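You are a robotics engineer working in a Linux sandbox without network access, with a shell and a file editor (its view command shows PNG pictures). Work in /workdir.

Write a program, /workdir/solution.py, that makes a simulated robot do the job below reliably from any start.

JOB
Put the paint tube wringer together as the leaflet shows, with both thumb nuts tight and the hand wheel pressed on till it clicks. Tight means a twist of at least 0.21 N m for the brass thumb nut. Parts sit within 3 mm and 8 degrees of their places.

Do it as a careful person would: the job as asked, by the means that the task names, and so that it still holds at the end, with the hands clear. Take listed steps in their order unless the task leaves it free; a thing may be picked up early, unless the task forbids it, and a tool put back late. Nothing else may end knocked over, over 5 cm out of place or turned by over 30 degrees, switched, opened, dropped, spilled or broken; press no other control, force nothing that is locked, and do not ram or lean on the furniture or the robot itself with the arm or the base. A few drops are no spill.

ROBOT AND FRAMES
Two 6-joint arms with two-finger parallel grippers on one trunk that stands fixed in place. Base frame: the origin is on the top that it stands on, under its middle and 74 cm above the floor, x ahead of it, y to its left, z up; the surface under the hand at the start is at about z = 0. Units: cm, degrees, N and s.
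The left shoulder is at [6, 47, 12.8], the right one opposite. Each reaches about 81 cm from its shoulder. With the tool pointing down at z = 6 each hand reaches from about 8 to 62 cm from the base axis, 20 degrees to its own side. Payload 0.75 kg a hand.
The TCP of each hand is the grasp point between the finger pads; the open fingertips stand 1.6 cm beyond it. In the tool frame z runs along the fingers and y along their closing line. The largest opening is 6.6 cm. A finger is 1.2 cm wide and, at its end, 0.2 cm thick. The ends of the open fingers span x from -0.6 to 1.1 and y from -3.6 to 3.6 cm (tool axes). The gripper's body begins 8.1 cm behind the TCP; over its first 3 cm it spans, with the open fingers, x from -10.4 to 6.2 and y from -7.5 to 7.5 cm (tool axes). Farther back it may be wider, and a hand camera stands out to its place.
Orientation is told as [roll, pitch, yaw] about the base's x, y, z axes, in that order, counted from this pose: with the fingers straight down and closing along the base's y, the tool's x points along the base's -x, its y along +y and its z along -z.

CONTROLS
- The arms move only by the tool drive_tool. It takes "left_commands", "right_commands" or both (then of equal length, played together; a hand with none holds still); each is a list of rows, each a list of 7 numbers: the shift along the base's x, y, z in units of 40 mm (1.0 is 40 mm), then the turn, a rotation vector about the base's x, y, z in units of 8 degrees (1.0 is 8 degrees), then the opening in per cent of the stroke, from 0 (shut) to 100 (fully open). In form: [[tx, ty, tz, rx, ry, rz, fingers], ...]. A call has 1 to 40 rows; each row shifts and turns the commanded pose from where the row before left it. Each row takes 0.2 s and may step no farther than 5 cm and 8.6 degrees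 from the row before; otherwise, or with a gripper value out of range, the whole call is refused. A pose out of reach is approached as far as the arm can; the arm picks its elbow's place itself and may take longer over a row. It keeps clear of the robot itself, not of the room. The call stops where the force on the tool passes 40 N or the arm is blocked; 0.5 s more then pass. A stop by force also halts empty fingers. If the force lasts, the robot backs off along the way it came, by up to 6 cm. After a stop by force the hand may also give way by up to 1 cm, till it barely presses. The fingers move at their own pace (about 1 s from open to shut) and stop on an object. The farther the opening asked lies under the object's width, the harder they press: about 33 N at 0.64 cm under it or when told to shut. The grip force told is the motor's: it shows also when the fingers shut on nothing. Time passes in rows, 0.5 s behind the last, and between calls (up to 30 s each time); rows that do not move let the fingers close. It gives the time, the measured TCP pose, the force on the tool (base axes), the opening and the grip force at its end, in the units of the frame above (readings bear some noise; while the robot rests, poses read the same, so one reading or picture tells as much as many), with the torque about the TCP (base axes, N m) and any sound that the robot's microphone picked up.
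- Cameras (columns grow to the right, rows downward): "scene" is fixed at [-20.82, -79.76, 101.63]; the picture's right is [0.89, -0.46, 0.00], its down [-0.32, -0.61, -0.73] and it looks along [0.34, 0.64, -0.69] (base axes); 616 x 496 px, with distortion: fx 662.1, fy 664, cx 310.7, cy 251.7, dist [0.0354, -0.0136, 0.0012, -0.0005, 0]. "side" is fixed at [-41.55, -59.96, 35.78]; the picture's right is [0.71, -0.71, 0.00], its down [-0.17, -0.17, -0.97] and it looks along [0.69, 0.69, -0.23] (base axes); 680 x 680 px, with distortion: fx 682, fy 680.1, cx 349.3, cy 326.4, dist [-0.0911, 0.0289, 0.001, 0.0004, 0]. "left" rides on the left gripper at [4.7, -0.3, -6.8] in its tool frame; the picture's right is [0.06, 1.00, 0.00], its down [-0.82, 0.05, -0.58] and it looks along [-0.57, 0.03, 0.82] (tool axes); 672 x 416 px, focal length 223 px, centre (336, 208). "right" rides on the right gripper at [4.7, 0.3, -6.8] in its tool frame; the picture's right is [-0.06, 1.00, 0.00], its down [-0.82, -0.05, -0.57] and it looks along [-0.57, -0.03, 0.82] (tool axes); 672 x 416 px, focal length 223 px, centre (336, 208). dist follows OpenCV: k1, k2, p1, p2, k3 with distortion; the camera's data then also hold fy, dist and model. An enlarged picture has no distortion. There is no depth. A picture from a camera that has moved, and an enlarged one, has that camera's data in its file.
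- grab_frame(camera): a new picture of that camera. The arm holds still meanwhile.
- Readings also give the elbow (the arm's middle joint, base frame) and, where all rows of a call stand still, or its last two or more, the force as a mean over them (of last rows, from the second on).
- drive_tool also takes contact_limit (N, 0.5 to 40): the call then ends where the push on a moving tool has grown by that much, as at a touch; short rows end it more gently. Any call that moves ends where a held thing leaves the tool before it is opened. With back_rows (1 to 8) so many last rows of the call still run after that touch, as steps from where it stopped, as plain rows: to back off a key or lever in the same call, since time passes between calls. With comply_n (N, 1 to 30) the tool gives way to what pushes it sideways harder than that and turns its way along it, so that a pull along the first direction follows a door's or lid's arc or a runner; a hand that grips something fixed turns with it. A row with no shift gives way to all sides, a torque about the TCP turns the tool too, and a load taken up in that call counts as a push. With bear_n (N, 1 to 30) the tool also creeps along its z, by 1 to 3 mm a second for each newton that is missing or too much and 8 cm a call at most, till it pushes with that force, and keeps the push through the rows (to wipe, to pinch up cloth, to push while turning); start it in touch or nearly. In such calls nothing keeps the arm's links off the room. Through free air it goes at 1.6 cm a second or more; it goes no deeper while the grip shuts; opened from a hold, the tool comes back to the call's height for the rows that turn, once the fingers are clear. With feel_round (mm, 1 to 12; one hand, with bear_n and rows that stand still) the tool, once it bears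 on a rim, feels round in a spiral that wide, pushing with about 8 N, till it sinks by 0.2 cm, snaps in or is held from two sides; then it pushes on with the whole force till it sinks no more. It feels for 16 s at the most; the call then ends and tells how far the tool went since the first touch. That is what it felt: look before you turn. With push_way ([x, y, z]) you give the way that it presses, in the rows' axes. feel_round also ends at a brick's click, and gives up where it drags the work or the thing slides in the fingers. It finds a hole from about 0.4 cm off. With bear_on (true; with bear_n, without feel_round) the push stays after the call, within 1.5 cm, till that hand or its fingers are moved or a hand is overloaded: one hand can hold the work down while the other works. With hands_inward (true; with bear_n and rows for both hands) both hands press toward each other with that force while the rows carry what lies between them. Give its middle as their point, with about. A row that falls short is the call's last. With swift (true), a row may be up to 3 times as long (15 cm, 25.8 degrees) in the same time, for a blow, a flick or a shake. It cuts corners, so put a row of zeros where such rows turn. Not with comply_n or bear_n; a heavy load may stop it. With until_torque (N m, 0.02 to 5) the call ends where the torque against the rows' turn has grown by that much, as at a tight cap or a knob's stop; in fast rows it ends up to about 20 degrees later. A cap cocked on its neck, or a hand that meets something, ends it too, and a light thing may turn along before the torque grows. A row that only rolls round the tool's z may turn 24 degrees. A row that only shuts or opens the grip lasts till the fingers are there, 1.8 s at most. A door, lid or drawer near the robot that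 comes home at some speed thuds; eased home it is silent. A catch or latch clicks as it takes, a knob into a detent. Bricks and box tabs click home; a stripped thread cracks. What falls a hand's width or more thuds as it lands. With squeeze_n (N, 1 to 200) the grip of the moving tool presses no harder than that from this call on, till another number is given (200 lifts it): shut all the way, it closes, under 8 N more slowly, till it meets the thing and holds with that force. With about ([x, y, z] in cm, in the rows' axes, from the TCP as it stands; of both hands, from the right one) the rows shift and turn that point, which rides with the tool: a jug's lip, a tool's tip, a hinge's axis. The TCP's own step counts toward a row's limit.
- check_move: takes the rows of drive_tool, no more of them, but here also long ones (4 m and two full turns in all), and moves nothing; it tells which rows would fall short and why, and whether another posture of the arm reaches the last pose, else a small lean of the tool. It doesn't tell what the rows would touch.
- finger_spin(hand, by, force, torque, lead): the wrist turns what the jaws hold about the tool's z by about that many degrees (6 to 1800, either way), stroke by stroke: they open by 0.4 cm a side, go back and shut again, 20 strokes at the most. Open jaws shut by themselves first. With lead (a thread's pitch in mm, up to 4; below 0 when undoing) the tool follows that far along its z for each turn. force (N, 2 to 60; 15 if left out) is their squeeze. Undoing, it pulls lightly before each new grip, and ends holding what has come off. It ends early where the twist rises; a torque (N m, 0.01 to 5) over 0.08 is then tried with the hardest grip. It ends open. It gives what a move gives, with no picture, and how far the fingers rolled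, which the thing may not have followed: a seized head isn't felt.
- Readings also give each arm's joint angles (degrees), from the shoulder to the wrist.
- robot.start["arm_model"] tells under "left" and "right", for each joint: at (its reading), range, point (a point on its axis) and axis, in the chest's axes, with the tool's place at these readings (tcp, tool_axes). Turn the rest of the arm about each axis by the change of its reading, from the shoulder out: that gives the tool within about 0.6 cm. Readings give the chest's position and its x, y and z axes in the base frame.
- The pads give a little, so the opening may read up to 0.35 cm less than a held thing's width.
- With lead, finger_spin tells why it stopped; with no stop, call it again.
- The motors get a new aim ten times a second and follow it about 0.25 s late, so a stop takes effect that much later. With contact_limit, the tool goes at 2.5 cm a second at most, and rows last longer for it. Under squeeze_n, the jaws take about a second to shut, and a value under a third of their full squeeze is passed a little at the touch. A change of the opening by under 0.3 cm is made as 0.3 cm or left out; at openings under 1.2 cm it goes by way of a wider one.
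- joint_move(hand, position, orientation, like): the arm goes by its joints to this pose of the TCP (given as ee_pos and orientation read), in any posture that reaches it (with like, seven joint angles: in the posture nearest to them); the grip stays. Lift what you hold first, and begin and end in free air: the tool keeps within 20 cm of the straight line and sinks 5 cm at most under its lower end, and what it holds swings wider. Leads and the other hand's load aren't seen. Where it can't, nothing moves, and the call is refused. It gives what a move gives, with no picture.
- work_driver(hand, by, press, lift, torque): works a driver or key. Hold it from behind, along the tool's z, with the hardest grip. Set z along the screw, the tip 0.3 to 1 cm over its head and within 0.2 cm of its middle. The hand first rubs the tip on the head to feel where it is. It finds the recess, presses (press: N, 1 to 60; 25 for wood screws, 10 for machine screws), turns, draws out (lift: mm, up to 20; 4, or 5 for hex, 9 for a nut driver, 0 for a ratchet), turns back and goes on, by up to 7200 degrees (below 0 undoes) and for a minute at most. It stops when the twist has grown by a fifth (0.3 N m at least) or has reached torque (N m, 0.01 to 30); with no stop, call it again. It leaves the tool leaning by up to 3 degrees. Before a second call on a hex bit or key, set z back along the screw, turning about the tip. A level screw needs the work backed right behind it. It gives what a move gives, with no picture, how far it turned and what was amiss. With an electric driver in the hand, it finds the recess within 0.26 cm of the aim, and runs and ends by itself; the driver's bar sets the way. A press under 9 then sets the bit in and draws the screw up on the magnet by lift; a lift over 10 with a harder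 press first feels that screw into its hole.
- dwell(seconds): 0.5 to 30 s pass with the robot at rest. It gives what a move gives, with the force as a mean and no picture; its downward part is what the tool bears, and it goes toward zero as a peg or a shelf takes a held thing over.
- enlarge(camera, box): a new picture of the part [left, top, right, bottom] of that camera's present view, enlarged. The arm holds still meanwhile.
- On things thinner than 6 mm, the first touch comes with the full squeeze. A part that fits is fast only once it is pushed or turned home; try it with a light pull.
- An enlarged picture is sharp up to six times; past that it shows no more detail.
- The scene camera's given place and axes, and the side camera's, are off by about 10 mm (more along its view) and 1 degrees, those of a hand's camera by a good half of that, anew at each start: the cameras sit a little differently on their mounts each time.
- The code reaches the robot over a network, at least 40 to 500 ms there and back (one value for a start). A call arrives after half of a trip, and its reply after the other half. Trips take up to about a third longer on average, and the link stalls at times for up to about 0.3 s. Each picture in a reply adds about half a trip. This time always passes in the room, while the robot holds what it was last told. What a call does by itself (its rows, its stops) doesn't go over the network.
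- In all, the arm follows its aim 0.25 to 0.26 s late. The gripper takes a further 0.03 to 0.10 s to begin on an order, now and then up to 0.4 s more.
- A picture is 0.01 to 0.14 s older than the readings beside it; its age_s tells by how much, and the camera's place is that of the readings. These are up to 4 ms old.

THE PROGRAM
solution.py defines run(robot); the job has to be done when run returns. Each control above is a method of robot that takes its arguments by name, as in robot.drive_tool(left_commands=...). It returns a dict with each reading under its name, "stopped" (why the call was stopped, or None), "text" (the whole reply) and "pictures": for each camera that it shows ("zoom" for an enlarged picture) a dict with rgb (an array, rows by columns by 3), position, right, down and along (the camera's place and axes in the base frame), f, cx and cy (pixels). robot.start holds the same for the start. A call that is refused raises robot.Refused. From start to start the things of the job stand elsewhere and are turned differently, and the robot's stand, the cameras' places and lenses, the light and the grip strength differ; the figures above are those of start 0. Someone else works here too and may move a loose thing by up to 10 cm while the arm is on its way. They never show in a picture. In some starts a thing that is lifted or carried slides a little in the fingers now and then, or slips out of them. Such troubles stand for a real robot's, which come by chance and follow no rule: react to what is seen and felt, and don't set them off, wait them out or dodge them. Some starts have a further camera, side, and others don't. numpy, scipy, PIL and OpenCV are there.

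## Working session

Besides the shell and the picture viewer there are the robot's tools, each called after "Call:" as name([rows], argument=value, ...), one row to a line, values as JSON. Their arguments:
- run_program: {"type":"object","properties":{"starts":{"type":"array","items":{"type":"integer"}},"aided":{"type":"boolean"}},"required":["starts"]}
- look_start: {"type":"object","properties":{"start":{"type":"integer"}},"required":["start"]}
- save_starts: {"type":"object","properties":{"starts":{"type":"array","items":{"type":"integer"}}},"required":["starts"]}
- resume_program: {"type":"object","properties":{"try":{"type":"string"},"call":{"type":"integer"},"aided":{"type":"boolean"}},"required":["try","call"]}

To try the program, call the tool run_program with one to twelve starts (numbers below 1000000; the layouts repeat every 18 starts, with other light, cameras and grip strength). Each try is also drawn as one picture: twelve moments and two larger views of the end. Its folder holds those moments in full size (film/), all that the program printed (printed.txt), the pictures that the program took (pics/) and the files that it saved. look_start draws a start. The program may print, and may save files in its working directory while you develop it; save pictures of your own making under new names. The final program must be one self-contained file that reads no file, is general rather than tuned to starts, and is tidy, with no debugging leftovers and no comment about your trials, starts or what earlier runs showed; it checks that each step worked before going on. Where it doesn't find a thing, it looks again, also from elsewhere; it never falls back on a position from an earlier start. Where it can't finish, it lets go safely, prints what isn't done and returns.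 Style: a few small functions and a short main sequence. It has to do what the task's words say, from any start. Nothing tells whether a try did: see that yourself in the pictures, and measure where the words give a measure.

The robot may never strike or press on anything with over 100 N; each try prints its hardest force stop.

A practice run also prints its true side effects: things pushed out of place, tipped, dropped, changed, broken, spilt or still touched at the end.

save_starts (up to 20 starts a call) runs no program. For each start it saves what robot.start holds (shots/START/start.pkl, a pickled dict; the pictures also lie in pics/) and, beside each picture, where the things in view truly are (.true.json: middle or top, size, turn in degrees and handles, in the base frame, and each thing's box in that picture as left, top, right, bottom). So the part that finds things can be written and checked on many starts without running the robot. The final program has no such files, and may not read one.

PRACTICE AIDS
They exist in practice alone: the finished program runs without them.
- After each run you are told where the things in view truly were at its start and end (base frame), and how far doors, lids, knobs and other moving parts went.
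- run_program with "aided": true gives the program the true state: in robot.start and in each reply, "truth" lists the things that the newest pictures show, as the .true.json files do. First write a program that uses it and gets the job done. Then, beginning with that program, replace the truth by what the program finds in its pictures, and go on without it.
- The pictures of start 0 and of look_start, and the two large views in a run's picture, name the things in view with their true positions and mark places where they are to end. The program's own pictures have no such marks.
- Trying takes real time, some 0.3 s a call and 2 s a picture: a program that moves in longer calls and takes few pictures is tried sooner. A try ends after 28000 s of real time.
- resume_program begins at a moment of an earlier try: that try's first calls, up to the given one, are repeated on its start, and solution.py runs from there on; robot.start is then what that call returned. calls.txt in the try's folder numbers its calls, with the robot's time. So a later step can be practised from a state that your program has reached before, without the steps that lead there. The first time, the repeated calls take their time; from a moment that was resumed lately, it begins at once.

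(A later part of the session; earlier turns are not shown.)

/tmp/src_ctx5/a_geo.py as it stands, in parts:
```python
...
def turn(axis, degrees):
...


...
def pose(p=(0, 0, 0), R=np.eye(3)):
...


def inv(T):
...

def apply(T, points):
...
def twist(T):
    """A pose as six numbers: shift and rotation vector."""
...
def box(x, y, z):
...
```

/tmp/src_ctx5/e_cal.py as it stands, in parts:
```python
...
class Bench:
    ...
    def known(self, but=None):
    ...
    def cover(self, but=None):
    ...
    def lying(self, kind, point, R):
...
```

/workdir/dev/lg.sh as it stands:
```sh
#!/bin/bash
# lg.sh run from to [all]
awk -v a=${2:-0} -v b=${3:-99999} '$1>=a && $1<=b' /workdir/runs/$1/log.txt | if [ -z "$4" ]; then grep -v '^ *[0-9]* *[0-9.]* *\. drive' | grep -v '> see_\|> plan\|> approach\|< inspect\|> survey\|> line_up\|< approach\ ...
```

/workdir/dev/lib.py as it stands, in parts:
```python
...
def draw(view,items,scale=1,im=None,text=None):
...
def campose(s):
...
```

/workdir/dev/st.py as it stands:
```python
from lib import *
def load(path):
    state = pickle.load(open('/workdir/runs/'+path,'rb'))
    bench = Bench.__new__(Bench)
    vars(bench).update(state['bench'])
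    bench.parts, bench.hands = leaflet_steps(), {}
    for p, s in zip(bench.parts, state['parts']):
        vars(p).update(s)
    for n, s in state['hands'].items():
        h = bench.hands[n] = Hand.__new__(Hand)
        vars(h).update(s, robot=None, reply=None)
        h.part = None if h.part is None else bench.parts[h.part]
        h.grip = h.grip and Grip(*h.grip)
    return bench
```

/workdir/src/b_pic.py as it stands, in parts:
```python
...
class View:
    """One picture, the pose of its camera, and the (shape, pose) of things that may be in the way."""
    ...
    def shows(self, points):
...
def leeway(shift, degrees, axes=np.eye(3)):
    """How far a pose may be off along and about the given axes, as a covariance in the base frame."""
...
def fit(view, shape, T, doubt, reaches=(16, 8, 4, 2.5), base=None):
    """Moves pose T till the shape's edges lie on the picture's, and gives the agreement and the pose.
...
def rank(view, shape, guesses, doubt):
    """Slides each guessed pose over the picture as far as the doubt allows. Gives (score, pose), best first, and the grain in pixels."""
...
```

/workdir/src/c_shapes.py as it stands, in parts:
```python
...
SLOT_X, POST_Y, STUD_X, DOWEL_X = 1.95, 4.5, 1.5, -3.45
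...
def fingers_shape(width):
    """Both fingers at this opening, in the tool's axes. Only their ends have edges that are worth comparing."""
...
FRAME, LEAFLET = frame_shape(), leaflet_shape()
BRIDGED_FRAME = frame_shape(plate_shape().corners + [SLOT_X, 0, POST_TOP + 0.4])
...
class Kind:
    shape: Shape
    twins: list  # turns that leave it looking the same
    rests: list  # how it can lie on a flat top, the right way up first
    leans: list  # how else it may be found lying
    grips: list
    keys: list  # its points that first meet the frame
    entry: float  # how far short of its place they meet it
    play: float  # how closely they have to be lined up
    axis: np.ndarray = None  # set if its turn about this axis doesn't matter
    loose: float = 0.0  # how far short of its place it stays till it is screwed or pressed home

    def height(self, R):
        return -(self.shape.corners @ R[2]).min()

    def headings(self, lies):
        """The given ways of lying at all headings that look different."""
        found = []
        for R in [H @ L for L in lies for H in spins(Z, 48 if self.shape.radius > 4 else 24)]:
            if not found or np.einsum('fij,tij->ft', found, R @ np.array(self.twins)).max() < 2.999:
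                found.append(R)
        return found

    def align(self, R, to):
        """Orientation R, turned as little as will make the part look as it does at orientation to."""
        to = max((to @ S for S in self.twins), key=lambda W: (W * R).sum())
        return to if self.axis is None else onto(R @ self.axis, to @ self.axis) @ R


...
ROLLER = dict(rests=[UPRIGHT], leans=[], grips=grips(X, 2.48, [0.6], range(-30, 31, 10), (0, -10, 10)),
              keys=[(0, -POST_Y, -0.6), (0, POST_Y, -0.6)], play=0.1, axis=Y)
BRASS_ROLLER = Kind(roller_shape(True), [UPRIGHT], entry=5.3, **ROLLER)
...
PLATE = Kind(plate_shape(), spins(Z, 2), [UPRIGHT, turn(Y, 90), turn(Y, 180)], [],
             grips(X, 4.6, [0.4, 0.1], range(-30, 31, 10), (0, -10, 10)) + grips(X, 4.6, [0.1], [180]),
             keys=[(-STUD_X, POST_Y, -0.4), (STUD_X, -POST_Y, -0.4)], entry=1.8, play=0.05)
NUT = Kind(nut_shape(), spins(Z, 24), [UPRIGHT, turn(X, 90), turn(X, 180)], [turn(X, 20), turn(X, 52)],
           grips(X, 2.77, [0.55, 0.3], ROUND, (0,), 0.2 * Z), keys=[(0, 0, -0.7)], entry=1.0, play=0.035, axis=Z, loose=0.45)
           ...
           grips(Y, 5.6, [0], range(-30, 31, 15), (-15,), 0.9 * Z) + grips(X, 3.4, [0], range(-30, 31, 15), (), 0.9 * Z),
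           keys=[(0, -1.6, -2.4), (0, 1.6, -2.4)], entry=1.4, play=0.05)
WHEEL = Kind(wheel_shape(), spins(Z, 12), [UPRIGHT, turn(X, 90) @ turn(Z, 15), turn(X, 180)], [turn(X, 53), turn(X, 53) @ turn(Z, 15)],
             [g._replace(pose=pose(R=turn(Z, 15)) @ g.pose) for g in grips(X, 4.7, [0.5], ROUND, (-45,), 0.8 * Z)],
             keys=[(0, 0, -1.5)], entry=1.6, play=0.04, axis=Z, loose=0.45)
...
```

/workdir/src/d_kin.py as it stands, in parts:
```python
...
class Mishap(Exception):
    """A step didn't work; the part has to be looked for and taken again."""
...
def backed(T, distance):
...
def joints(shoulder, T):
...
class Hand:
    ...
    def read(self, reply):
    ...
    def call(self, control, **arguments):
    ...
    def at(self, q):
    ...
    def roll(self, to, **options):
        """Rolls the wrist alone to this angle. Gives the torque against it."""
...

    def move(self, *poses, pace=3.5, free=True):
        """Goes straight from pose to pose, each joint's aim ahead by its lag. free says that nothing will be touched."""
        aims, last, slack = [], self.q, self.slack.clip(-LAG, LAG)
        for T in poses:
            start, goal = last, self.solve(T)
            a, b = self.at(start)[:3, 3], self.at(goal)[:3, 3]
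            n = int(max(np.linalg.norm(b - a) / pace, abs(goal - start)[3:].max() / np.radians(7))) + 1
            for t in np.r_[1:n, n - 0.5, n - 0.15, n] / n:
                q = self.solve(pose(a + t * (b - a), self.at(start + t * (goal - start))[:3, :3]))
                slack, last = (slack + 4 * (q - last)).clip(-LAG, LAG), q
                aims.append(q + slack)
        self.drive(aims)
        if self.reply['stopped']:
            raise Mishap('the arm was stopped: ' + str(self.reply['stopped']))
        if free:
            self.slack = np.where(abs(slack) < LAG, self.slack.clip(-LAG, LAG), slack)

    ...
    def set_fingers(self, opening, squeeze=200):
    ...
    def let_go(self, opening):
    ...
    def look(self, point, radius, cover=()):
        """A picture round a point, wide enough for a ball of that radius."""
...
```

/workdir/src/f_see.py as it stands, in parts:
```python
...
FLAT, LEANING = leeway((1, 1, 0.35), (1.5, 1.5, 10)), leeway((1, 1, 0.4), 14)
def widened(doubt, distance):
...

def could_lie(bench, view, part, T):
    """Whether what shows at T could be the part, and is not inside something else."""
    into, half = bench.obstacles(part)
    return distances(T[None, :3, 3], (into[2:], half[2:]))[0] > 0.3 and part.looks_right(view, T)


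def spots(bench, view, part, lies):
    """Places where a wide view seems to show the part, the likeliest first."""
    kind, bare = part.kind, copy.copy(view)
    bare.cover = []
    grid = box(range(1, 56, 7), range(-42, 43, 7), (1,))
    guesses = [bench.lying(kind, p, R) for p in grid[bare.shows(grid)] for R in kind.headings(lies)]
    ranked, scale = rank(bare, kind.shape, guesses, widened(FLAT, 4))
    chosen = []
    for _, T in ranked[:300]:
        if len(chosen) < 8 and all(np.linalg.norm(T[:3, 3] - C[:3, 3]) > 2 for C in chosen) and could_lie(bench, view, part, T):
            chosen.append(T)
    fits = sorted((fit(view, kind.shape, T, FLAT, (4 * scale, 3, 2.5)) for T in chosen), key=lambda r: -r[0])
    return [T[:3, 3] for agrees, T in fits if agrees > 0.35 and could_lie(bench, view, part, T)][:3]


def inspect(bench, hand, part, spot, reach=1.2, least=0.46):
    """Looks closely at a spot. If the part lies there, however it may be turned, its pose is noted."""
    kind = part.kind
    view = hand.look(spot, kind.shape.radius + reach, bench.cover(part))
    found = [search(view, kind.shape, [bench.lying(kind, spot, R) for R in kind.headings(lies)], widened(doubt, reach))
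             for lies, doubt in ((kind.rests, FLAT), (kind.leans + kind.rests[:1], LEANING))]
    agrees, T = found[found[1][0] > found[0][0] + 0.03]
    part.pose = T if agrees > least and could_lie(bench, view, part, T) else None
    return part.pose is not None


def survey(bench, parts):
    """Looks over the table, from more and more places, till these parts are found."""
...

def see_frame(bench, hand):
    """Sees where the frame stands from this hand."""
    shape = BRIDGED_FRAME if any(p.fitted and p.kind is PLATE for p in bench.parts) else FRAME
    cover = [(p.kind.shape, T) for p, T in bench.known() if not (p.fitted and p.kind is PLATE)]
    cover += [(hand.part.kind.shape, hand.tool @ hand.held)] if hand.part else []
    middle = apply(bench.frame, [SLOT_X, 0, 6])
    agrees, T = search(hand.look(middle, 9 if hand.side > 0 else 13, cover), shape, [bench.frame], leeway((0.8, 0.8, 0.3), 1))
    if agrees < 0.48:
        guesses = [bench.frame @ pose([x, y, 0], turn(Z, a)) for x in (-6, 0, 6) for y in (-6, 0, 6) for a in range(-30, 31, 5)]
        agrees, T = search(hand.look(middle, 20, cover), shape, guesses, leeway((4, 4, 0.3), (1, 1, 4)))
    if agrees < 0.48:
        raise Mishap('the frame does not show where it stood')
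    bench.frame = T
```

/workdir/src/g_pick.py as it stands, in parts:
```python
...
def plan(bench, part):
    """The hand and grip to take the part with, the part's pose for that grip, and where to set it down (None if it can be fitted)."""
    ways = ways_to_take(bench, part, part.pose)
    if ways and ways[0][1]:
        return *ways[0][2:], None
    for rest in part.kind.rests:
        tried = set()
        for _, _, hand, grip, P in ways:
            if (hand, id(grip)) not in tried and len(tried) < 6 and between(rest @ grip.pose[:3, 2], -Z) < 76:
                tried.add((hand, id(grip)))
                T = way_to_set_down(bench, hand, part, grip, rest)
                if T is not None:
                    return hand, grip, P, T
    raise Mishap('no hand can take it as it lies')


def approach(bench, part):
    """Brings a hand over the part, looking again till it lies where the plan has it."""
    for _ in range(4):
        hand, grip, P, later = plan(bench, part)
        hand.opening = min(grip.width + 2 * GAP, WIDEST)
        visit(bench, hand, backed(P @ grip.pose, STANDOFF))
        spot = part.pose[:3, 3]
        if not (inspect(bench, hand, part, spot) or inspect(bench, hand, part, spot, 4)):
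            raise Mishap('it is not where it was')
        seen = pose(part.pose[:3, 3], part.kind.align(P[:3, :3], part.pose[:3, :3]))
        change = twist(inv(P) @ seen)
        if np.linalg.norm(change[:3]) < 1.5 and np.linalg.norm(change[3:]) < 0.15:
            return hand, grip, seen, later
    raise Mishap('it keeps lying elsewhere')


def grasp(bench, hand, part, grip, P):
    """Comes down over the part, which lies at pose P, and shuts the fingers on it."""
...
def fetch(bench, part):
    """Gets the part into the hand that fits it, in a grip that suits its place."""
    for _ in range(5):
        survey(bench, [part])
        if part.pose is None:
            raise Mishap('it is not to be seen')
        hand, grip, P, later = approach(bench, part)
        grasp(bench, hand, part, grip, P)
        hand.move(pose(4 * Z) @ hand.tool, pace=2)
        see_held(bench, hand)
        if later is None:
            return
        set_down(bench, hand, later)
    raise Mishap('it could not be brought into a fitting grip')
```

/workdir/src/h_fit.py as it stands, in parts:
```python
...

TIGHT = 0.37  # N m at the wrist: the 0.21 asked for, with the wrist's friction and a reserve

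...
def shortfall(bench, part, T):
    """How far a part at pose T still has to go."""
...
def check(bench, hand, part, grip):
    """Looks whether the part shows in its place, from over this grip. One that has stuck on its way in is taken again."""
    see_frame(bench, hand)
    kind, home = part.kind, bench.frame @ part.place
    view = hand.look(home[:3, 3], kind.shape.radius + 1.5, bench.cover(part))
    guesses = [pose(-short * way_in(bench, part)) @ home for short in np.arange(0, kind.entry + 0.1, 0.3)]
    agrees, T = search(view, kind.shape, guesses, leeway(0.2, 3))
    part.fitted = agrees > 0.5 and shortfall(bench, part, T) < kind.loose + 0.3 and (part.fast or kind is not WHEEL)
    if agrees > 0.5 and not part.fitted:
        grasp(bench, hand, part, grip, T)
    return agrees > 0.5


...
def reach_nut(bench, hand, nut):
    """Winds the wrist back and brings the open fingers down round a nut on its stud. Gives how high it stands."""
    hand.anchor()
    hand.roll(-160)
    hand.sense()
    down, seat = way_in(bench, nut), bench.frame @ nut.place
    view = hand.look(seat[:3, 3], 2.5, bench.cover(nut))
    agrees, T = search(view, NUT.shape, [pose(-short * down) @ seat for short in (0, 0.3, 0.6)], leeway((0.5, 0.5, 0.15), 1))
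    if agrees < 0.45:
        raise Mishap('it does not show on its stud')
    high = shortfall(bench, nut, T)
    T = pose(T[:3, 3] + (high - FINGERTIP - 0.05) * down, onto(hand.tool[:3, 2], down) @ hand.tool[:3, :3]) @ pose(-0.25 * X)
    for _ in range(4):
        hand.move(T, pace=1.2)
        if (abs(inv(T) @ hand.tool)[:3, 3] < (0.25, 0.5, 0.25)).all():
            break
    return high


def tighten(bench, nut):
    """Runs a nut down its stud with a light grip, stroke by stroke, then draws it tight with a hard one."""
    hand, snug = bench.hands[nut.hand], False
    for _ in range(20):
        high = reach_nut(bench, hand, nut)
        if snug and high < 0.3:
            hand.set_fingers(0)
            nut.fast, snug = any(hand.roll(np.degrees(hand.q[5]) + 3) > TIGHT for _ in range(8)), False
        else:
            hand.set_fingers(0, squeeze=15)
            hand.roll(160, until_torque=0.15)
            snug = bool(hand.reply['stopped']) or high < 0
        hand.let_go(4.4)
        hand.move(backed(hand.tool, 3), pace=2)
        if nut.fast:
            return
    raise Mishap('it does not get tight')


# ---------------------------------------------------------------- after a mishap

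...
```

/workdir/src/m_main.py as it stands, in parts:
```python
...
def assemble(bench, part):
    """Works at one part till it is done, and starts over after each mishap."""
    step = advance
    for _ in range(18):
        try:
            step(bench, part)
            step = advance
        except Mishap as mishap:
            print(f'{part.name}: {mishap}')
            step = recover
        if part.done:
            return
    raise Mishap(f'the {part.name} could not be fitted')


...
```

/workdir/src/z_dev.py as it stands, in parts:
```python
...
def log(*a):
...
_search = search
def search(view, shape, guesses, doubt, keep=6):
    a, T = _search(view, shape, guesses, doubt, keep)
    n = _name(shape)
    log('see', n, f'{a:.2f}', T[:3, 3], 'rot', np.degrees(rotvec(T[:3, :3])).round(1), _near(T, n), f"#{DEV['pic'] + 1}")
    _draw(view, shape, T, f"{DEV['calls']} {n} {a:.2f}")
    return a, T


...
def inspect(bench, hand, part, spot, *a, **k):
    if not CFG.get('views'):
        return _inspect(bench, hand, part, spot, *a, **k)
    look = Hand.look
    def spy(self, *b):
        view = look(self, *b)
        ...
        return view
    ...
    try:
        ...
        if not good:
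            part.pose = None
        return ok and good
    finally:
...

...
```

```bash
cd /workdir && cat runs/037_start21/pics/034_zoom.json; echo; for s in 18 21 24 32; do ls runs/037_start$s/pics | grep zoom.png | head -14 | tr '\n' ' '; echo; done; grep -n 'enlarge\|drive' runs/037_start21/calls.txt | sed -n 18,34p; grep -h 'see PLATE' runs/037_start21/log.txt | cut -c1-130 | head -8; python3 - <<'EOF'
import json,glob
for st in range(18):
    fs=sorted(glob.glob(f'/workdir/shots/{st}/pics/*.true.json'))
    if not fs: continue
    T={}
    for f in fs:
        for t in json.load(open(f))['things']: T[t['name'],tuple(t['centre'])]=t
    print(st,[(n[:5],c) for (n,c) in T if 'plate' in n or 'roller' in n])
EOF
```

```text
{"position": [17.09, -5.05, 30.38], "right": [0.0579, 0.9983, -0.0097], "down": [0.8296, -0.0427, 0.5568], "along": [0.5554, -0.0403, -0.8306], "f": 222.6, "cx": 336.0, "cy": 208.0, "age_s": 0.052}
003_zoom.png 006_zoom.png 008_zoom.png 011_zoom.png 014_zoom.png 017_zoom.png 020_zoom.png 024_zoom.png 027_zoom.png 030_zoom.png 034_zoom.png 038_zoom.png 039_zoom.png 041_zoom.png 
003_zoom.png 006_zoom.png 008_zoom.png 011_zoom.png 014_zoom.png 017_zoom.png 020_zoom.png 024_zoom.png 026_zoom.png 030_zoom.png 034_zoom.png 038_zoom.png 039_zoom.png 041_zoom.png 
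003_zoom.png 006_zoom.png 008_zoom.png 011_zoom.png 014_zoom.png 017_zoom.png 020_zoom.png 024_zoom.png 027_zoom.png 030_zoom.png 034_zoom.png 038_zoom.png 039_zoom.png 041_zoom.png 
003_zoom.png 006_zoom.png 008_zoom.png 011_zoom.png 014_zoom.png 017_zoom.png 020_zoom.png 024_zoom.png 027_zoom.png 030_zoom.png 034_zoom.png 038_zoom.png 039_zoom.png 041_zoom.png 
18:18 53.8 s drive_tool
19:19 53.9 s enlarge
20:20 60.2 s drive_tool
21:21 60.4 s enlarge
22:22 65.0 s drive_tool
23:23 70.8 s drive_tool
24:24 70.9 s enlarge
25:25 77.0 s drive_tool
26:26 78.5 s drive_tool
27:27 78.6 s enlarge
28:28 85.2 s enlarge
29:29 88.5 s enlarge
30:30 89.5 s enlarge
31:31 90.6 s enlarge
32:32 94.5 s enlarge
33:33 97.8 s enlarge
34:34 102.2 s enlarge
  29   78.5   see PLATE 0.45 [18.19 29.25  0.75] rot [-1.3 -1.5  0.6] true [34.5, 24.0, 1.8] yaw -90.0 tilt 0 #12
  29   78.5   see PLATE 0.49 [18.06 29.24  0.63] rot [ -1.7 -13.7   0.9] true [34.5, 24.0, 1.8] yaw -90.0 tilt 0 #13
  30   78.5   see PLATE 0.35 [50.37 36.91  0.25] rot [-0.6 -1.7 -0.1] true [34.5, 24.0, 1.8] yaw -90.0 tilt 0 #14
  30   78.5   see PLATE 0.45 [50.27 36.93  0.46] rot [-8.7 -3.  -4.8] true [34.5, 24.0, 1.8] yaw -90.0 tilt 0 #15
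  31   78.5   see PLATE 0.32 [53.56 30.82  2.3 ] rot [ 76.8  60.9 -80.1] true [34.5, 24.0, 1.8] yaw -90.0 tilt 0 #16
  31   78.5   see PLATE 0.32 [54.13 32.05  0.34] rot [-6.8 -1.6 82.2] true [34.5, 24.0, 1.8] yaw -90.0 tilt 0 #17
  56  165.2   see PLATE 0.38 [ 48.99 -20.29   0.56] rot [ 124.5 -126.8   -1.6] true [34.5, 24.0, 1.8] yaw -90.0 tilt 0 #58
  56  165.2   see PLATE 0.38 [ 48.8  -20.36   0.92] rot [ 5.2  1.4 88.9] true [34.5, 24.0, 1.8] yaw -90.0 tilt 0 #59
0 [('brass', (25.0, 28.2, 2.4)), ('steel', (31.5, 29.0, 2.4)), ('bridg', (39.5, 29.0, 1.8))]
1 [('brass', (25.0, 28.2, 2.4)), ('steel', (31.5, 29.0, 2.4)), ('bridg', (39.5, 29.0, 1.8))]
2 [('brass', (20.0, 23.2, 2.4)), ('steel', (26.5, 24.0, 2.4)), ('bridg', (34.5, 24.0, 1.8))]
3 [('brass', (20.0, 23.2, 2.4)), ('steel', (26.5, 24.0, 2.4)), ('bridg', (34.5, 24.0, 1.8))]
4 [('brass', (25.0, 28.2, 2.4)), ('steel', (31.5, 29.0, 2.4)), ('bridg', (39.5, 29.0, 1.8))]
5 [('brass', (20.0, 23.2, 2.4)), ('steel', (26.5, 24.0, 2.4)), ('bridg', (34.5, 24.0, 1.8))]
6 [('brass', (25.0, 23.2, 2.4)), ('steel', (31.5, 24.0, 2.4)), ('bridg', (39.5, 24.0, 1.8))]
7 [('brass', (25.0, 28.2, 2.4)), ('steel', (31.5, 29.0, 2.4)), ('bridg', (39.5, 29.0, 1.8))]
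8 [('brass', (20.0, 23.2, 2.4)), ('steel', (26.5, 24.0, 2.4)), ('bridg', (34.5, 24.0, 1.8))]
9 [('brass', (25.0, 28.2, 2.4)), ('steel', (31.5, 29.0, 2.4)), ('bridg', (39.5, 29.0, 1.8))]
10 [('brass', (25.0, 28.2, 2.4)), ('steel', (31.5, 29.0, 2.4)), ('bridg', (39.5, 29.0, 1.8))]
11 [('brass', (25.0, 28.2, 2.4)), ('steel', (31.5, 29.0, 2.4)), ('bridg', (39.5, 29.0, 1.8))]
12 [('brass', (25.0, 28.2, 2.4)), ('steel', (31.5, 29.0, 2.4)), ('bridg', (39.5, 29.0, 1.8))]
13 [('brass', (20.0, 23.2, 2.4)), ('steel', (26.5, 24.0, 2.4)), ('bridg', (34.5, 24.0, 1.8))]
14 [('brass', (25.0, 28.2, 2.4)), ('steel', (31.5, 29.0, 2.4)), ('bridg', (39.5, 29.0, 1.8))]
15 [('brass', (20.0, 23.2, 2.4)), ('steel', (26.5, 24.0, 2.4)), ('bridg', (34.5, 24.0, 1.8))]
16 [('brass', (20.0, 23.2, 2.4)), ('steel', (26.5, 24.0, 2.4)), ('bridg', (34.5, 24.0, 1.8))]
17 [('brass', (25.0, 28.2, 2.4)), ('steel', (31.5, 29.0, 2.4)), ('bridg', (39.5, 29.0, 1.8))]
```

```bash
cd /workdir && for s in 18 21 24 32; do echo $(ls runs/037_start$s/pics | grep -c zoom.png) $(grep -c enlarge runs/037_start$s/calls.txt); done
cat >> dev/st.py <<'EOF'

def view_at(run, call, bench, hand, width=6.6):
    """The calibrated view of an enlarge call."""
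    d='/workdir/runs/'+run
    calls=[int(l.split()[0]) for l in open(d+'/calls.txt') if 'enlarge' in l]
    pics=sorted(glob.glob(d+'/pics/*_zoom.json'),key=lambda f:int(f.split('/')[-1].split('_')[0]))
    f=pics[calls.index(call)]
    s=json.load(open(f)); s['rgb']=cv2.imread(f[:-5]+'.png')[...,::-1]
    s0=json.load(open(d+f'/pics/000_{hand.name}.json'))
    m=pose([4.7,-0.3*hand.side,-6.8],Rotation.from_matrix(np.c_[[0.06*hand.side,1,0],[-0.82,0.05*hand.side,-0.575],[-0.572,0.033*hand.side,0.82]]).as_matrix())
    tool=hand.at(joints(hand.shoulder,campose(s)@inv(m)))
    return View(s,tool@hand.mount,[(fingers_shape(width),tool)]),tool
EOF
cat > dev/y3.py <<'EOF'
from st import *
import lib
ims=[]
for st in (18,19,21,22,24,27,28,32):
    run=f'037_start{st}'
    ck=min(glob.glob(f'/workdir/runs/{run}/ck_*.pkl'),key=lambda f:int(f.split('_')[-1][:-4]))
    b=load(ck.split('runs/')[1]); h=b.hands['left']
    first=int([l for l in open(f'/workdir/runs/{run}/log.txt') if '> inspect' in l][0].split()[0])
    v,tool=view_at(run,first,b,h)
    for p in b.parts: p.pose=None
    v.cover[1:]=b.cover()
    out=[]
    for i in (0,6,3):
        p=b.parts[i]; t=time.time()
        out.append([s.round(1).tolist() for s in spots(b,v,p,p.kind.rests[:1])])
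    print(st,*out,sep='\n   ')
    ims.append(draw(v,[(FRAME,b.frame)]))
cv2.imwrite('/workdir/v/a.png',np.vstack([np.hstack(ims[i:i+2]) for i in (0,2)]))
EOF
cd dev && python3 y3.py
```

```text
119 119
160 160
173 173
188 188
18
   [[25.1, 28.8, 2.4], [8.8, 1.4, 1.8]]
   [[39.7, 28.9, 1.7], [23.4, 28.8, 0.3]]
   [[31.7, 28.9, 2.4], [28.7, 33.3, 1.7]]
19
   [[24.5, 28.9, 2.2], [9.2, 2.3, 1.5], [16.4, 1.5, 1.3]]
   [[39.3, 29.5, 1.3], [23.0, 28.8, 1.2]]
   [[31.0, 29.0, 2.2], [27.5, 33.3, 1.9]]
21
   [[19.6, 23.7, 2.1], [33.3, 9.7, 3.7], [35.3, 8.3, 2.4]]
   [[17.7, 29.1, 0.5], [34.5, 24.0, 1.0], [50.2, 35.8, 0.5]]
   [[26.1, 23.5, 1.6], [35.7, 4.4, 1.6], [23.4, 28.0, 1.7]]
22
   [[24.4, 29.4, 2.2]]
   [[39.0, 29.7, 1.5], [50.3, 27.7, 0.5], [23.0, 26.7, 1.4]]
   [[30.8, 29.5, 2.1]]
24
   [[24.5, 23.5, 2.1], [24.5, 25.5, 2.0], [27.3, 26.5, 2.3]]
   [[39.0, 23.6, 1.7], [22.8, 28.9, 0.7], [18.2, 5.4, 0.5]]
   [[31.1, 23.2, 1.4], [27.5, 27.9, 1.9], [22.8, 24.0, 1.6]]
27
   [[25.2, 28.9, 2.3]]
   [[39.8, 29.0, 1.6], [35.4, 28.9, 1.0]]
   [[31.7, 28.9, 2.2], [22.6, 36.4, 2.1], [28.2, 33.3, 1.9]]
28
   [[25.3, 28.6, 2.2]]
   [[40.0, 28.6, 1.6], [23.9, 28.5, 1.7]]
   [[31.8, 28.6, 2.1], [28.4, 33.0, 1.8], [38.8, 7.1, 2.1]]
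32
   [[24.4, 28.7, 2.1], [38.0, 10.4, 2.1]]
   [[39.0, 28.9, 1.4], [23.0, 28.5, 1.6]]
   [[30.9, 28.8, 2.2]]
```

View /workdir/v/a.png

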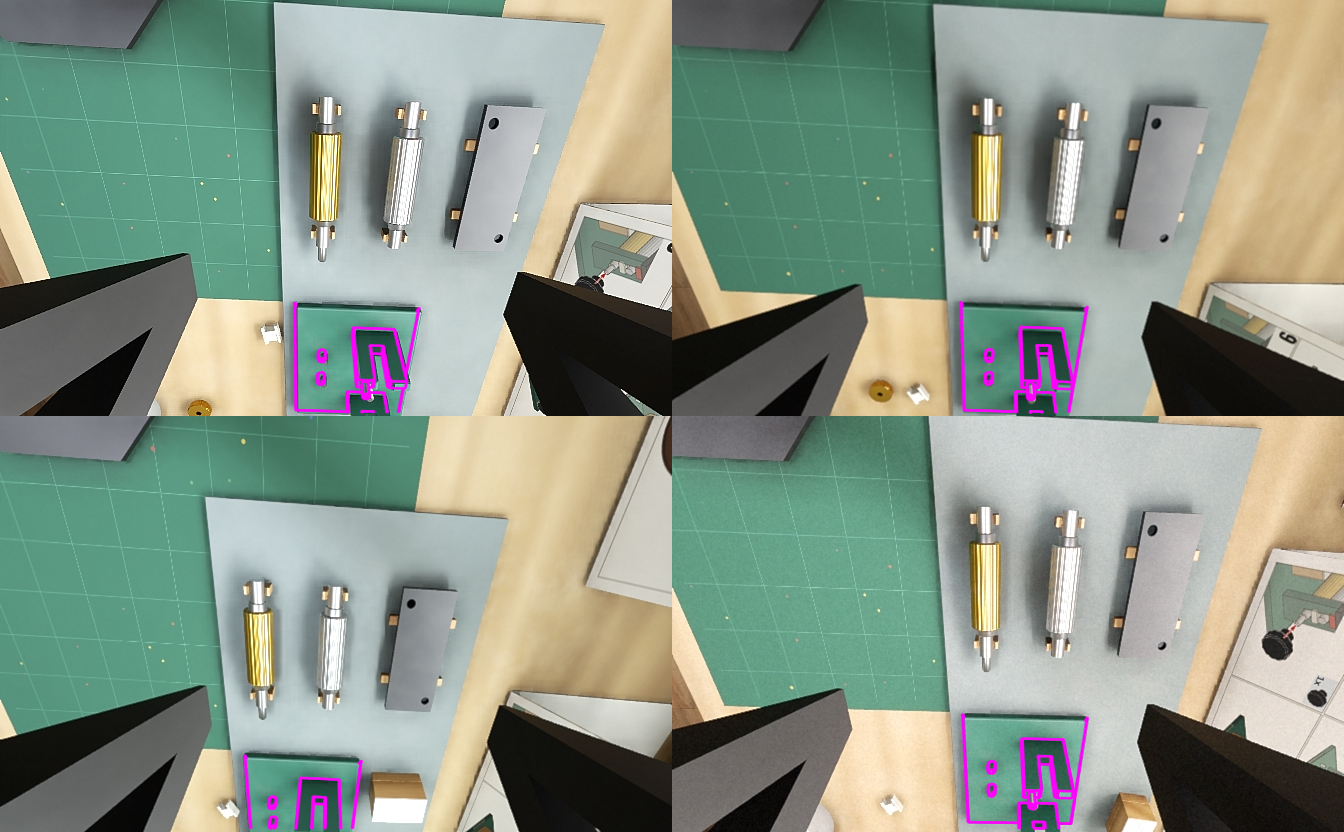

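```bash
cd /workdir && python3 - <<'EOF'
import re,glob,collections
R=collections.defaultdict(list)
for f in sorted(glob.glob('/workdir/runs/03[2-7]_*/log.txt')):
    L=open(f).read().split('\n')
    for i,l in enumerate(L):
        if '> check' in l:
            name=re.search(r'check \w+ (.*?) grip',l)[1]
            for m in L[i+1:i+8]:
                if '< check' in m or '! check' in m: break
                r=re.search(r'see (\w+) ([\d.]+)',m)
                if r: R[name,r[1]].append(float(r[2]))
for k in R: print(k,sorted(R[k]))
EOF
```

```text
Traceback (most recent call last):
  File "<stdin>", line 7, in <module>
TypeError: 'NoneType' object is not subscriptable
```

```bash
cd /workdir && python3 - <<'EOF'
import re,glob,collections
R=collections.defaultdict(list)
for f in sorted(glob.glob('/workdir/runs/037_*/log.txt')):
    L=open(f).read().split('\n')
    for i,l in enumerate(L):
        if '> check' in l:
            name=re.search(r'check \w+ (.*?) grip',l)[1]
            for m in L[i+1:i+8]:
                if '< check' in m or '! check' in m: break
                r=re.search(r'see (\w+) ([\d.]+)',m)
                if r: R[name,r[1]].append(float(r[2]))
for k in R: print(k,sorted(R[k])[:14])
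EOF
dev/lg.sh 037_start32 500 600 | cut -c1-200
```

```text
 501 893.8 > inspect left tube bed [40.16 8.28 2.63]
 502 893.8 see BED 0.87 [39.77 8.2 3.01] rot [ 0.6 -0.7 173.6] true [40.2, 8.4, 3.0] yaw -97.0 tilt 0 #212
 502 893.8 see BED 0.87 [39.77 8.2 3.01] rot [ 0.6 -0.7 173.6] true [40.2, 8.4, 3.0] yaw -97.0 tilt 0 #213
 502 893.8 > grasp left tube bed grip(w5.6 z[ 0.26 0. -0.97] p[-0.41 0. 2.45] True) [39.77 8.2 3.01]
 504 896.9 see BED 0.68 [39.83 8.22 3.04] rot [ 3. -1.1 173.4] true [40.2, 8.4, 3.0] yaw -97.0 tilt 0 #214
 506 899.3 nudge [ 0.23 0.13 -0.06] -> [-0.04 0.03 0.01] 2 calls
 510 903.5 see BED 0.72 [39.83 8.01 7.46] rot [ 2.3 -0.9 173. ] true [40.2, 8.2, 7.4] yaw -97.0 tilt 0 #215
 510 903.5 < see_held 0.16 cpu 0.2
 512 913.2 CHECKPOINT holding tube bed
 512 913.2 > slide_in left
 514 914.6 see BED 0.94 [24.88 9.19 8.24] rot [-0.5 2.2 -0.8] true [25.3, 9.4, 8.3] yaw 89.0 tilt 2 #216
 514 914.6 < see_held 0.03 cpu 0.2
 515 914.6 see BRIDGED 0.70 [28.38 9.53 0.04] rot [-0.7 -0.2 1. ] #217
 517 916.4 see BED 0.77 [24.94 9.67 6.45] rot [-1.4 -1.8 0.6] true [25.4, 9.9, 6.5] yaw 90.0 tilt 1 #218
 517 916.4 < see_held 0.04 cpu 0.2
 518 916.4 see BRIDGED 0.77 [28.33 9.57 0.04] rot [-0.4 -0.3 1.5] #219
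 521 920.4 nudge [-0.12 -0.1 0. -0.18 -0.1 -0. ] -> [ 0.01 -0.02 0. 0.01 -0.02 0. ] 3 calls
 521 920.4 > creep_in left
 522 924.6 bear 5 [-0.09 0.09 2.05] [-1.2 -1.6 0. ] -> [ 0.03 -0.03 0. ] [-1.3 -2.1 0.1] F [-0.83, -1.15, 7.59] 
 522 924.6 < creep_in True cpu 0.0
 524 927.7 > check left tube bed grip(w5.6 z[ 0.26 0. -0.97] p[-0.41 0. 2.45] True)
 525 927.7 see BRIDGED 0.71 [28.34 9.57 0.01] rot [-0.4 -0.1 2. ] #220
 526 927.7 see BED 0.90 [24.97 9.48 4.27] rot [-0.4 0.5 1.9] true [25.3, 9.7, 4.4] yaw 91.0 tilt 0 #221
 526 927.7 < check True cpu 0.7
 526 927.7 CHECKPOINT before hand wheel
 526 927.7 > fetch hand wheel
 526 927.7 < plan (right,grip(w4.7 z[ 0.18 -0.68 -0.71] p[-0.2 0.75 1.58] True),[ 41.64 -24.43 1.85],None) cpu 0.2
 528 939.1 > inspect right hand wheel [ 41.64 -24.43 1.85]
 529 939.1 see WHEEL 0.31 [ 41.75 -25.3 1.26] rot [-0.1 -0.6 -2. ] true [42.0, -24.7, 1.7] yaw -156.0 tilt 53 #222
 529 939.1 see WHEEL 0.79 [ 41.68 -24.73 1.83] rot [54.1 1.2 16.7] true [42.0, -24.7, 1.7] yaw -156.0 tilt 53 #223
 529 939.1 > grasp right hand wheel grip(w4.7 z[ 0.18 -0.68 -0.71] p[-0.2 0.75 1.58] True) [ 41.68 -24.73 1.83]
 531 942.5 see WHEEL 0.80 [ 41.67 -24.76 1.85] rot [ 51.7 15.3 -11.2] true [42.0, -24.7, 1.7] yaw -156.0 tilt 53 #224
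 535 947.1 see WHEEL 0.83 [ 41.69 -24.67 5.86] rot [ 51.8 14.6 -11.3] true [42.0, -24.6, 5.8] yaw -157.0 tilt 53 #225
 535 947.1 < see_held 0.04 cpu 0.2
 536 952.2 CHECKPOINT holding hand wheel
 536 952.2 > slide_in right
 538 953.5 see WHEEL 0.82 [30.67 -1.54 5.97] rot [ 88.8 13.3 -10.2] true [30.9, -1.2, 5.9] yaw -178.0 tilt 89 #226
 538 953.5 < see_held 0.01 cpu 0.2
 539 953.5 see BRIDGED 0.71 [28.42 9.49 -0.05] rot [-1. -0.2 2.4] #227
 541 955.4 see WHEEL 0.81 [30.67 0.22 5.84] rot [ 88.2 13.6 -10. ] true [30.9, 0.6, 5.8] yaw -177.0 tilt 89 #228
 541 955.4 < see_held 0.00 cpu 0.2
 542 955.4 see BRIDGED 0.70 [28.46 9.5 -0.06] rot [-1. -0.2 2.5] #229
 543 957.0 nudge [0.12 0.01 0.07] -> [ 0.02 0. -0.02] 1 calls
 543 957.0 > creep_in right
 544 960.8 bear 5 [ 0.04 -1.71 0.04] [ 0.3 0. -0.6] -> [ 0.11 -0.33 -0.1 ] [-0.3 -0. -0.4] F [-7.36, -13.65, 3.75] 
 544 960.8 < creep_in True cpu 0.0
 544 960.8 > press_home right
 545 962.5 bear 14 [ 0.11 -0.33 -0.1 ] [-0.3 -0. -0.4] -> [ 0.12 -0.31 -0.1 ] [-0.4 -0. -0.4] F [-12.0, -24.51, 6.6] 
 546 964.3 bear 16 [ 0.12 -0.31 -0.1 ] [-0.4 -0. -0.4] -> [ 0.12 -0.29 -0.11] [-0.4 -0. -0.3] F [-12.49, -26.12, 6.98] 
 547 966.0 bear 18 [ 0.12 -0.29 -0.11] [-0.4 -0. -0.3] -> [ 0.21 -0.19 -0.12] [-0.5 -0. -0.4] F [-12.73, -27.75, 7.28] 
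 548 967.8 bear 20 [ 0.21 -0.19 -0.12] [-0.5 -0. -0.4] -> [ 0.23 0. -0.11] [-0.5 -0. -0.2] F [-13.27, -30.15, 7.9] snap
 549 970.1 bear 1 [ 0.23 0. -0.11] [-0.5 -0. -0.2] -> [ 0.22 0.01 -0.1 ] [ 0.2 0. -0.3] F [2.72, 1.29, 3.47] 
 549 970.1 < press_home True cpu 0.1
 551 973.6 > check right hand wheel grip(w4.7 z[ 0.18 -0.68 -0.71] p[-0.2 0.75 1.58] True)
 552 973.6 see BRIDGED 0.60 [28.62 9.7 0.02] rot [-0. 0.2 2. ] #230
 553 973.6 see WHEEL 0.75 [30.94 2.49 5.84] rot [89.6 12.2 -7.8] true [31.1, 2.8, 5.8] yaw -178.0 tilt 90 #231
 553 973.6 < check True cpu 1.2
 559 985.6 END real 2189Traceback (most recent call last):
  File "<stdin>", line 7, in <module>
TypeError: 'NoneType' object is not subscriptable
```

```bash
cd /workdir && python3 - <<'EOF'
import re,glob,collections
R=collections.defaultdict(list)
for f in sorted(glob.glob('/workdir/runs/037_*/log.txt')):
    L=open(f).read().split('\n')
    for i,l in enumerate(L):
        if '> check' in l:
            name=re.search(r'check\s+\w+ (.*?) grip',l)[1]
            for m in L[i+1:i+8]:
                if '< check' in m or '! check' in m: break
                r=re.search(r'see (\w+) ([\d.]+)',m)
                if r: R[name,r[1]].append(float(r[2]))
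for k in R: print(k,sorted(R[k])[:14])
EOF
```

```text
('brass roller', 'FRAME') [0.66, 0.69, 0.69, 0.73, 0.76, 0.77, 0.78, 0.79]
('brass roller', 'BRASS') [0.72, 0.74, 0.77, 0.78, 0.78, 0.8, 0.83, 0.83]
('white spacer block', 'FRAME') [0.69, 0.75, 0.76, 0.77, 0.78, 0.79, 0.79, 0.8, 0.81, 0.82, 0.82, 0.82, 0.82, 0.83]
('white spacer block', 'BLOCK') [0.28, 0.31, 0.31, 0.36, 0.4, 0.47, 0.47, 0.49, 0.51, 0.52, 0.61, 0.73, 0.74, 0.74]
('steel roller', 'FRAME') [0.71, 0.75, 0.78, 0.8, 0.81, 0.81, 0.82, 0.82]
('steel roller', 'STEEL') [0.68, 0.7, 0.73, 0.76, 0.77, 0.78, 0.78, 0.83]
('red pressure block', 'FRAME') [0.71, 0.73, 0.76, 0.76, 0.76, 0.79, 0.79, 0.79, 0.8, 0.81, 0.81, 0.82, 0.82, 0.83]
('red pressure block', 'BLOCK') [0.76, 0.78, 0.8, 0.81, 0.81, 0.81, 0.83, 0.83, 0.84, 0.85, 0.85, 0.86, 0.86, 0.87]
('bridge plate', 'FRAME') [0.3, 0.33, 0.34, 0.34, 0.34, 0.35, 0.36, 0.36, 0.36, 0.37, 0.37, 0.38, 0.38, 0.39]
('bridge plate', 'PLATE') [0.62, 0.81, 0.81, 0.9]
('thumb nut', 'BRIDGED') [0.72, 0.73, 0.74, 0.75, 0.84]
('thumb nut', 'NUT') [0.7, 0.7, 0.7, 0.72, 0.73]
('tube bed', 'BRIDGED') [0.71]
('tube bed', 'BED') [0.9]
('hand wheel', 'BRIDGED') [0.6]
('hand wheel', 'WHEEL') [0.75]
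```

```bash
cd /workdir && cp -r src src_037 && python3 - <<'EOF'
import re
def sub(f,a,b):
    s=open('src/'+f).read(); assert s.count(a)==1,(f,a,s.count(a)); open('src/'+f,'w').write(s.replace(a,b))

sub('b_pic.py','''def search(view, shape, guesses, doubt, keep=6):
    """The agreement and the pose of the best fit that the guesses lead to."""
    ranked, scale = rank(view, shape, guesses, doubt)
    fits = [fit(view, shape, T, doubt, np.maximum(scale * np.array([4, 2.5, 1.5, 1, 0]), 2.5)) for _, T in ranked[:keep]]
    return max(fits, key=lambda r: r[0], default=(0.0, guesses[0]))
''','''def best(fits):
    return max(fits, key=lambda r: r[0])


def search(view, shape, guesses, doubt, keep=6, allowed=lambda T: True):
    """The agreement and the pose of the best fit that the guesses lead to. The first guess is also tried as it stands."""
    ranked, scale = rank(view, shape, guesses, doubt)
    starts = [guesses[0], *itertools.islice((T for _, T in ranked[:60] if allowed(T)), keep)]
    fits = [fit(view, shape, T, doubt, np.maximum(scale * np.array([4, 2.5, 1.5, 1, 0]), 2.5)) for T in starts]
    return best((agrees * allowed(T), T) for agrees, T in fits)
''')

sub('c_shapes.py','''screwed or pressed home
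''','''screwed or pressed home
    cradle: float = 0.0  # how far its cradles hold it off the board
    plain: float = 0.0  # how much better a picture has to agree with it, as any corner looks somewhat like it
''')
sub('c_shapes.py','play=0.1, axis=Y)','play=0.1, axis=Y, cradle=0.55)')
sub('c_shapes.py','entry=1.8, play=0.05)','entry=1.8, play=0.05, cradle=0.8, plain=0.08)')
sub('c_shapes.py','entry=1.4, play=0.05)','entry=1.4, play=0.05, plain=0.17)')

sub('d_kin.py','''pace=3.5, free=True):
        """Goes straight from pose to pose, each joint's aim ahead by its lag. free says that nothing will be touched."""''',
'''pace=3.5):
        """Goes straight from pose to pose through free air, each joint's aim ahead by its lag."""''')
sub('d_kin.py','''        if free:
            self.slack = np.where''','''        self.slack = np.where''')

sub('f_see.py','''def could_lie(''','''def ways_to_lie(bench, kind, points, lies):
    return [pose(lift * Z) @ bench.lying(kind, p, R) for R in kind.headings(lies) for p in points for lift in {0, kind.cradle}]


def could_lie(''')
sub('f_see.py','''    guesses = [bench.lying(kind, p, R) for p in grid[bare.shows(grid)] for R in kind.headings(lies)]
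    ranked, scale = rank(bare, kind.shape, guesses, widened(FLAT, 4))''','''    ranked, scale = rank(bare, kind.shape, ways_to_lie(bench, kind, grid[bare.shows(grid)], lies), widened(FLAT, 4))''')
sub('f_see.py','''    kind = part.kind
    view = hand.look(spot, kind.shape.radius + reach, bench.cover(part))
    found = [search(view, kind.shape, [bench.lying(kind, spot, R) for R in kind.headings(lies)], widened(doubt, reach))
             for lies, doubt in ((kind.rests, FLAT), (kind.leans + kind.rests[:1], LEANING))]
    agrees, T = found[found[1][0] > found[0][0] + 0.03]
    part.pose = T if agrees > least and could_lie(bench, view, part, T) else None
''','''    kind, before = part.kind, [] if part.pose is None else [part.pose]
    view = hand.look(spot, kind.shape.radius + reach, bench.cover(part))
    allowed = functools.partial(could_lie, bench, view, part)
    flat, leaning = [search(view, kind.shape, before + ways_to_lie(bench, kind, [spot], lies), widened(doubt, reach), allowed=allowed)
                     for lies, doubt in ((kind.rests, FLAT), (kind.leans + kind.rests[:1], LEANING))]
    agrees, T = leaning if leaning[0] > flat[0] + 0.03 else flat
    part.pose = T if agrees > least + kind.plain else None
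''')
s=open('src/f_see.py').read()
s=s[:s.index('def see_frame')]+'''def see_frame(bench, hand):
    """Sees where the frame stands from this hand, with the plate on it or without."""
    cover = [(p.kind.shape, T) for p, T in bench.known() if not (p.fitted and p.kind is PLATE)]
    cover += [(hand.part.kind.shape, hand.load)] if hand.part else []
    for radius, shifts, yaws, doubt in ((9 if hand.side > 0 else 13, [0], (0, -4, 4), leeway((0.8, 0.8, 0.3), (1, 1, 3))),
                                        (20, (0, -6, 6), range(-30, 31, 5), leeway((4, 4, 0.3), (1, 1, 4)))):
        view = hand.look(apply(bench.frame, [SLOT_X, 0, 6]), radius, cover)
        guesses = [bench.frame @ pose(shift, turn(Z, yaw)) for shift in box(shifts, shifts, [0]) for yaw in yaws]
        agrees, T = best(search(view, shape, guesses, doubt) for shape in (FRAME, BRIDGED_FRAME))
        if agrees > 0.48:
            bench.frame = T
            return
    raise Mishap('the frame does not show where it stood')
'''
open('src/f_see.py','w').write(s)

sub('g_pick.py','''    """Brings a hand over the part, looking again till it lies where the plan has it."""
    for _ in range(4):
        hand,''','''    """Brings a hand over the part, looking for it again till it lies where the plan has it."""
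    for _ in range(6):
        survey(bench, [part])
        if part.pose is None:
            raise Mishap('it is not to be seen')
        hand,''')
sub('g_pick.py','''        if not (inspect(bench, hand, part, spot) or inspect(bench, hand, part, spot, 4)):
            raise Mishap('it is not where it was')
        seen = pose(part.pose[:3, 3], part.kind.align(P[:3, :3], part.pose[:3, :3]))
        change = twist(inv(P) @ seen)
        if np.linalg.norm(change[:3]) < 1.5 and np.linalg.norm(change[3:]) < 0.15:
            return hand, grip, seen, later
''','''        if inspect(bench, hand, part, spot) or inspect(bench, hand, part, spot, 4):
            seen = pose(part.pose[:3, 3], part.kind.align(P[:3, :3], part.pose[:3, :3]))
            change = twist(inv(P) @ seen)
            if np.linalg.norm(change[:3]) < 1.5 and np.linalg.norm(change[3:]) < 0.15:
                return hand, grip, seen, later
''')
sub('g_pick.py','''    for _ in range(5):
        survey(bench, [part])
        if part.pose is None:
            raise Mishap('it is not to be seen')
''','''    for _ in range(5):
''')
sub('g_pick.py','''    raise Mishap('no hand can take it as it lies')''','''    part.pose = None
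    raise Mishap('no hand can take it as it lies')''')

s=open('src/h_fit.py').read()
s=s.replace('''TIGHT = 0.37  # N m at the wrist: the 0.21 asked for, with the wrist's friction and a reserve''',
'''TIGHT, AMPLE = 0.28, 0.36  # N m at the wrist: the 0.21 asked for plus the wrist's friction, and that with a reserve''')
s=s.replace('''    part.fitted = agrees > 0.5 and shortfall(bench, part, T) < kind.loose + 0.3 and (part.fast or kind is not WHEEL)
    if agrees > 0.5 and not part.fitted:
        grasp(bench, hand, part, grip, T)
    return agrees > 0.5
''','''    part.fitted = agrees > 0.54 and shortfall(bench, part, T) < kind.loose + 0.3 and (part.fast or kind is not WHEEL)
    if agrees > 0.54 and not part.fitted:
        grasp(bench, hand, part, grip, T)
    return part.fitted or hand.part is part
''')
s=s.replace('''    view = hand.look(seat[:3, 3], 2.5, bench.cover(nut))
    agrees, T = search(view, NUT.shape, [pose(-short * down) @ seat for short in (0, 0.3, 0.6)], leeway((0.5, 0.5, 0.15), 1))''',
'''    view = hand.look(seat[:3, 3], 3, bench.cover(nut))
    agrees, T = search(view, NUT.shape, [pose(-short * down) @ seat for short in (0, 0.3, 0.6)], leeway((1.2, 1.2, 0.15), 1))''')
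s=s.replace('''    high = shortfall(bench, nut, T)
''','''    high = shortfall(bench, nut, T)
    bench.frame = pose((T - seat)[:3, 3] + high * down) @ bench.frame  # the strokes shift the frame a little
''')
a,b=s.index('def tighten'),s.index('# ---------------------------------------------------------------- after a mishap')
s=s[:a]+'''def draw_tight(hand):
    """Turns a nut on by small steps in the hardest grip, and gives the most that the torque came to."""
    hand.set_fingers(0)
    most = 0.0
    for _ in range(10):
        most = max(most, hand.roll(np.degrees(hand.q[5]) + 3))
        if most > AMPLE:
            break
    return most


def tighten(bench, nut):
    """Runs a nut down its stud, stroke by stroke, then draws it tight."""
    hand, snug, torques = bench.hands[nut.hand], False, []
    for _ in range(20):
        high = reach_nut(bench, hand, nut)
        if snug and high < 0.3:
            torques.append(draw_tight(hand))
            nut.fast, snug = max(torques) > (AMPLE if len(torques) < 3 else TIGHT), torques[-1] > 0.18
        else:
            hand.set_fingers(0, squeeze=23)
            hand.roll(160, until_torque=0.12)
            snug = bool(hand.reply['stopped']) or high < 0
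        hand.let_go(4.4)
        hand.move(backed(hand.tool, 3), pace=2)
        if nut.fast:
            return
    raise Mishap('it does not get tight')


'''+s[b:]
open('src/h_fit.py','w').write(s)

sub('m_main.py','''            step = recover
''','''            step = recover if step is advance else advance
''')
sub('z_dev.py','''def search(view, shape, guesses, doubt, keep=6):
    a, T = _search(view, shape, guesses, doubt, keep)''','''def search(view, shape, guesses, doubt, keep=6, **k):
    a, T = _search(view, shape, guesses, doubt, keep, **k)''')
EOF
cd dev && python3 y3.py
```

```text
18
   [[25.1, 28.9, 2.5], [8.9, 1.8, 1.8]]
   [[39.7, 28.9, 1.7], [23.5, 28.9, 0.6]]
   [[31.7, 28.9, 2.5], [49.1, 23.8, 1.5], [18.2, 15.5, 2.3]]
19
   [[24.5, 28.9, 2.3], [9.5, 2.4, 1.8], [16.5, 1.9, 1.7]]
   [[39.1, 29.1, 1.8], [23.1, 28.8, 1.9]]
   [[31.0, 29.0, 2.2], [27.5, 33.3, 1.9]]
21
   [[19.6, 23.8, 2.3], [33.3, 9.7, 3.6], [35.3, 8.3, 2.4]]
   [[17.7, 29.1, 0.5], [21.5, 32.5, 0.5], [49.6, 36.0, 1.4]]
   [[26.1, 23.5, 1.6], [16.0, 0.7, 1.4], [35.6, 4.7, 1.9]]
22
   [[24.4, 29.4, 2.3]]
   [[38.9, 29.7, 1.7], [49.9, 27.7, 1.2], [49.8, 22.4, 1.3]]
   [[30.8, 29.5, 2.2]]
24
   [[24.5, 23.6, 2.4], [24.5, 17.2, 2.3]]
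   [[23.0, 29.0, 1.8], [39.0, 24.5, 1.8], [33.0, 29.0, 1.6]]
   [[31.0, 23.5, 2.0], [17.4, 10.6, 2.3], [33.9, 28.2, 2.1]]
27
   [[25.2, 28.9, 2.4]]
   [[39.8, 29.0, 1.6], [23.9, 28.8, 2.5], [35.3, 29.0, 1.3]]
   [[31.7, 28.9, 2.3], [22.7, 36.4, 2.6], [28.2, 33.3, 1.9]]
28
   [[25.3, 28.6, 2.2], [38.8, 4.3, 2.1]]
   [[40.0, 28.6, 1.6], [23.9, 28.5, 2.0]]
   [[31.8, 28.6, 2.1], [28.4, 33.0, 1.8], [38.9, 6.9, 2.0]]
32
   [[24.4, 28.7, 2.1], [35.9, 9.3, 2.2], [38.0, 10.3, 2.1]]
   [[39.0, 28.9, 1.6], [23.0, 28.6, 1.8]]
   [[30.9, 28.8, 2.3], [21.8, 36.2, 2.5]]
```

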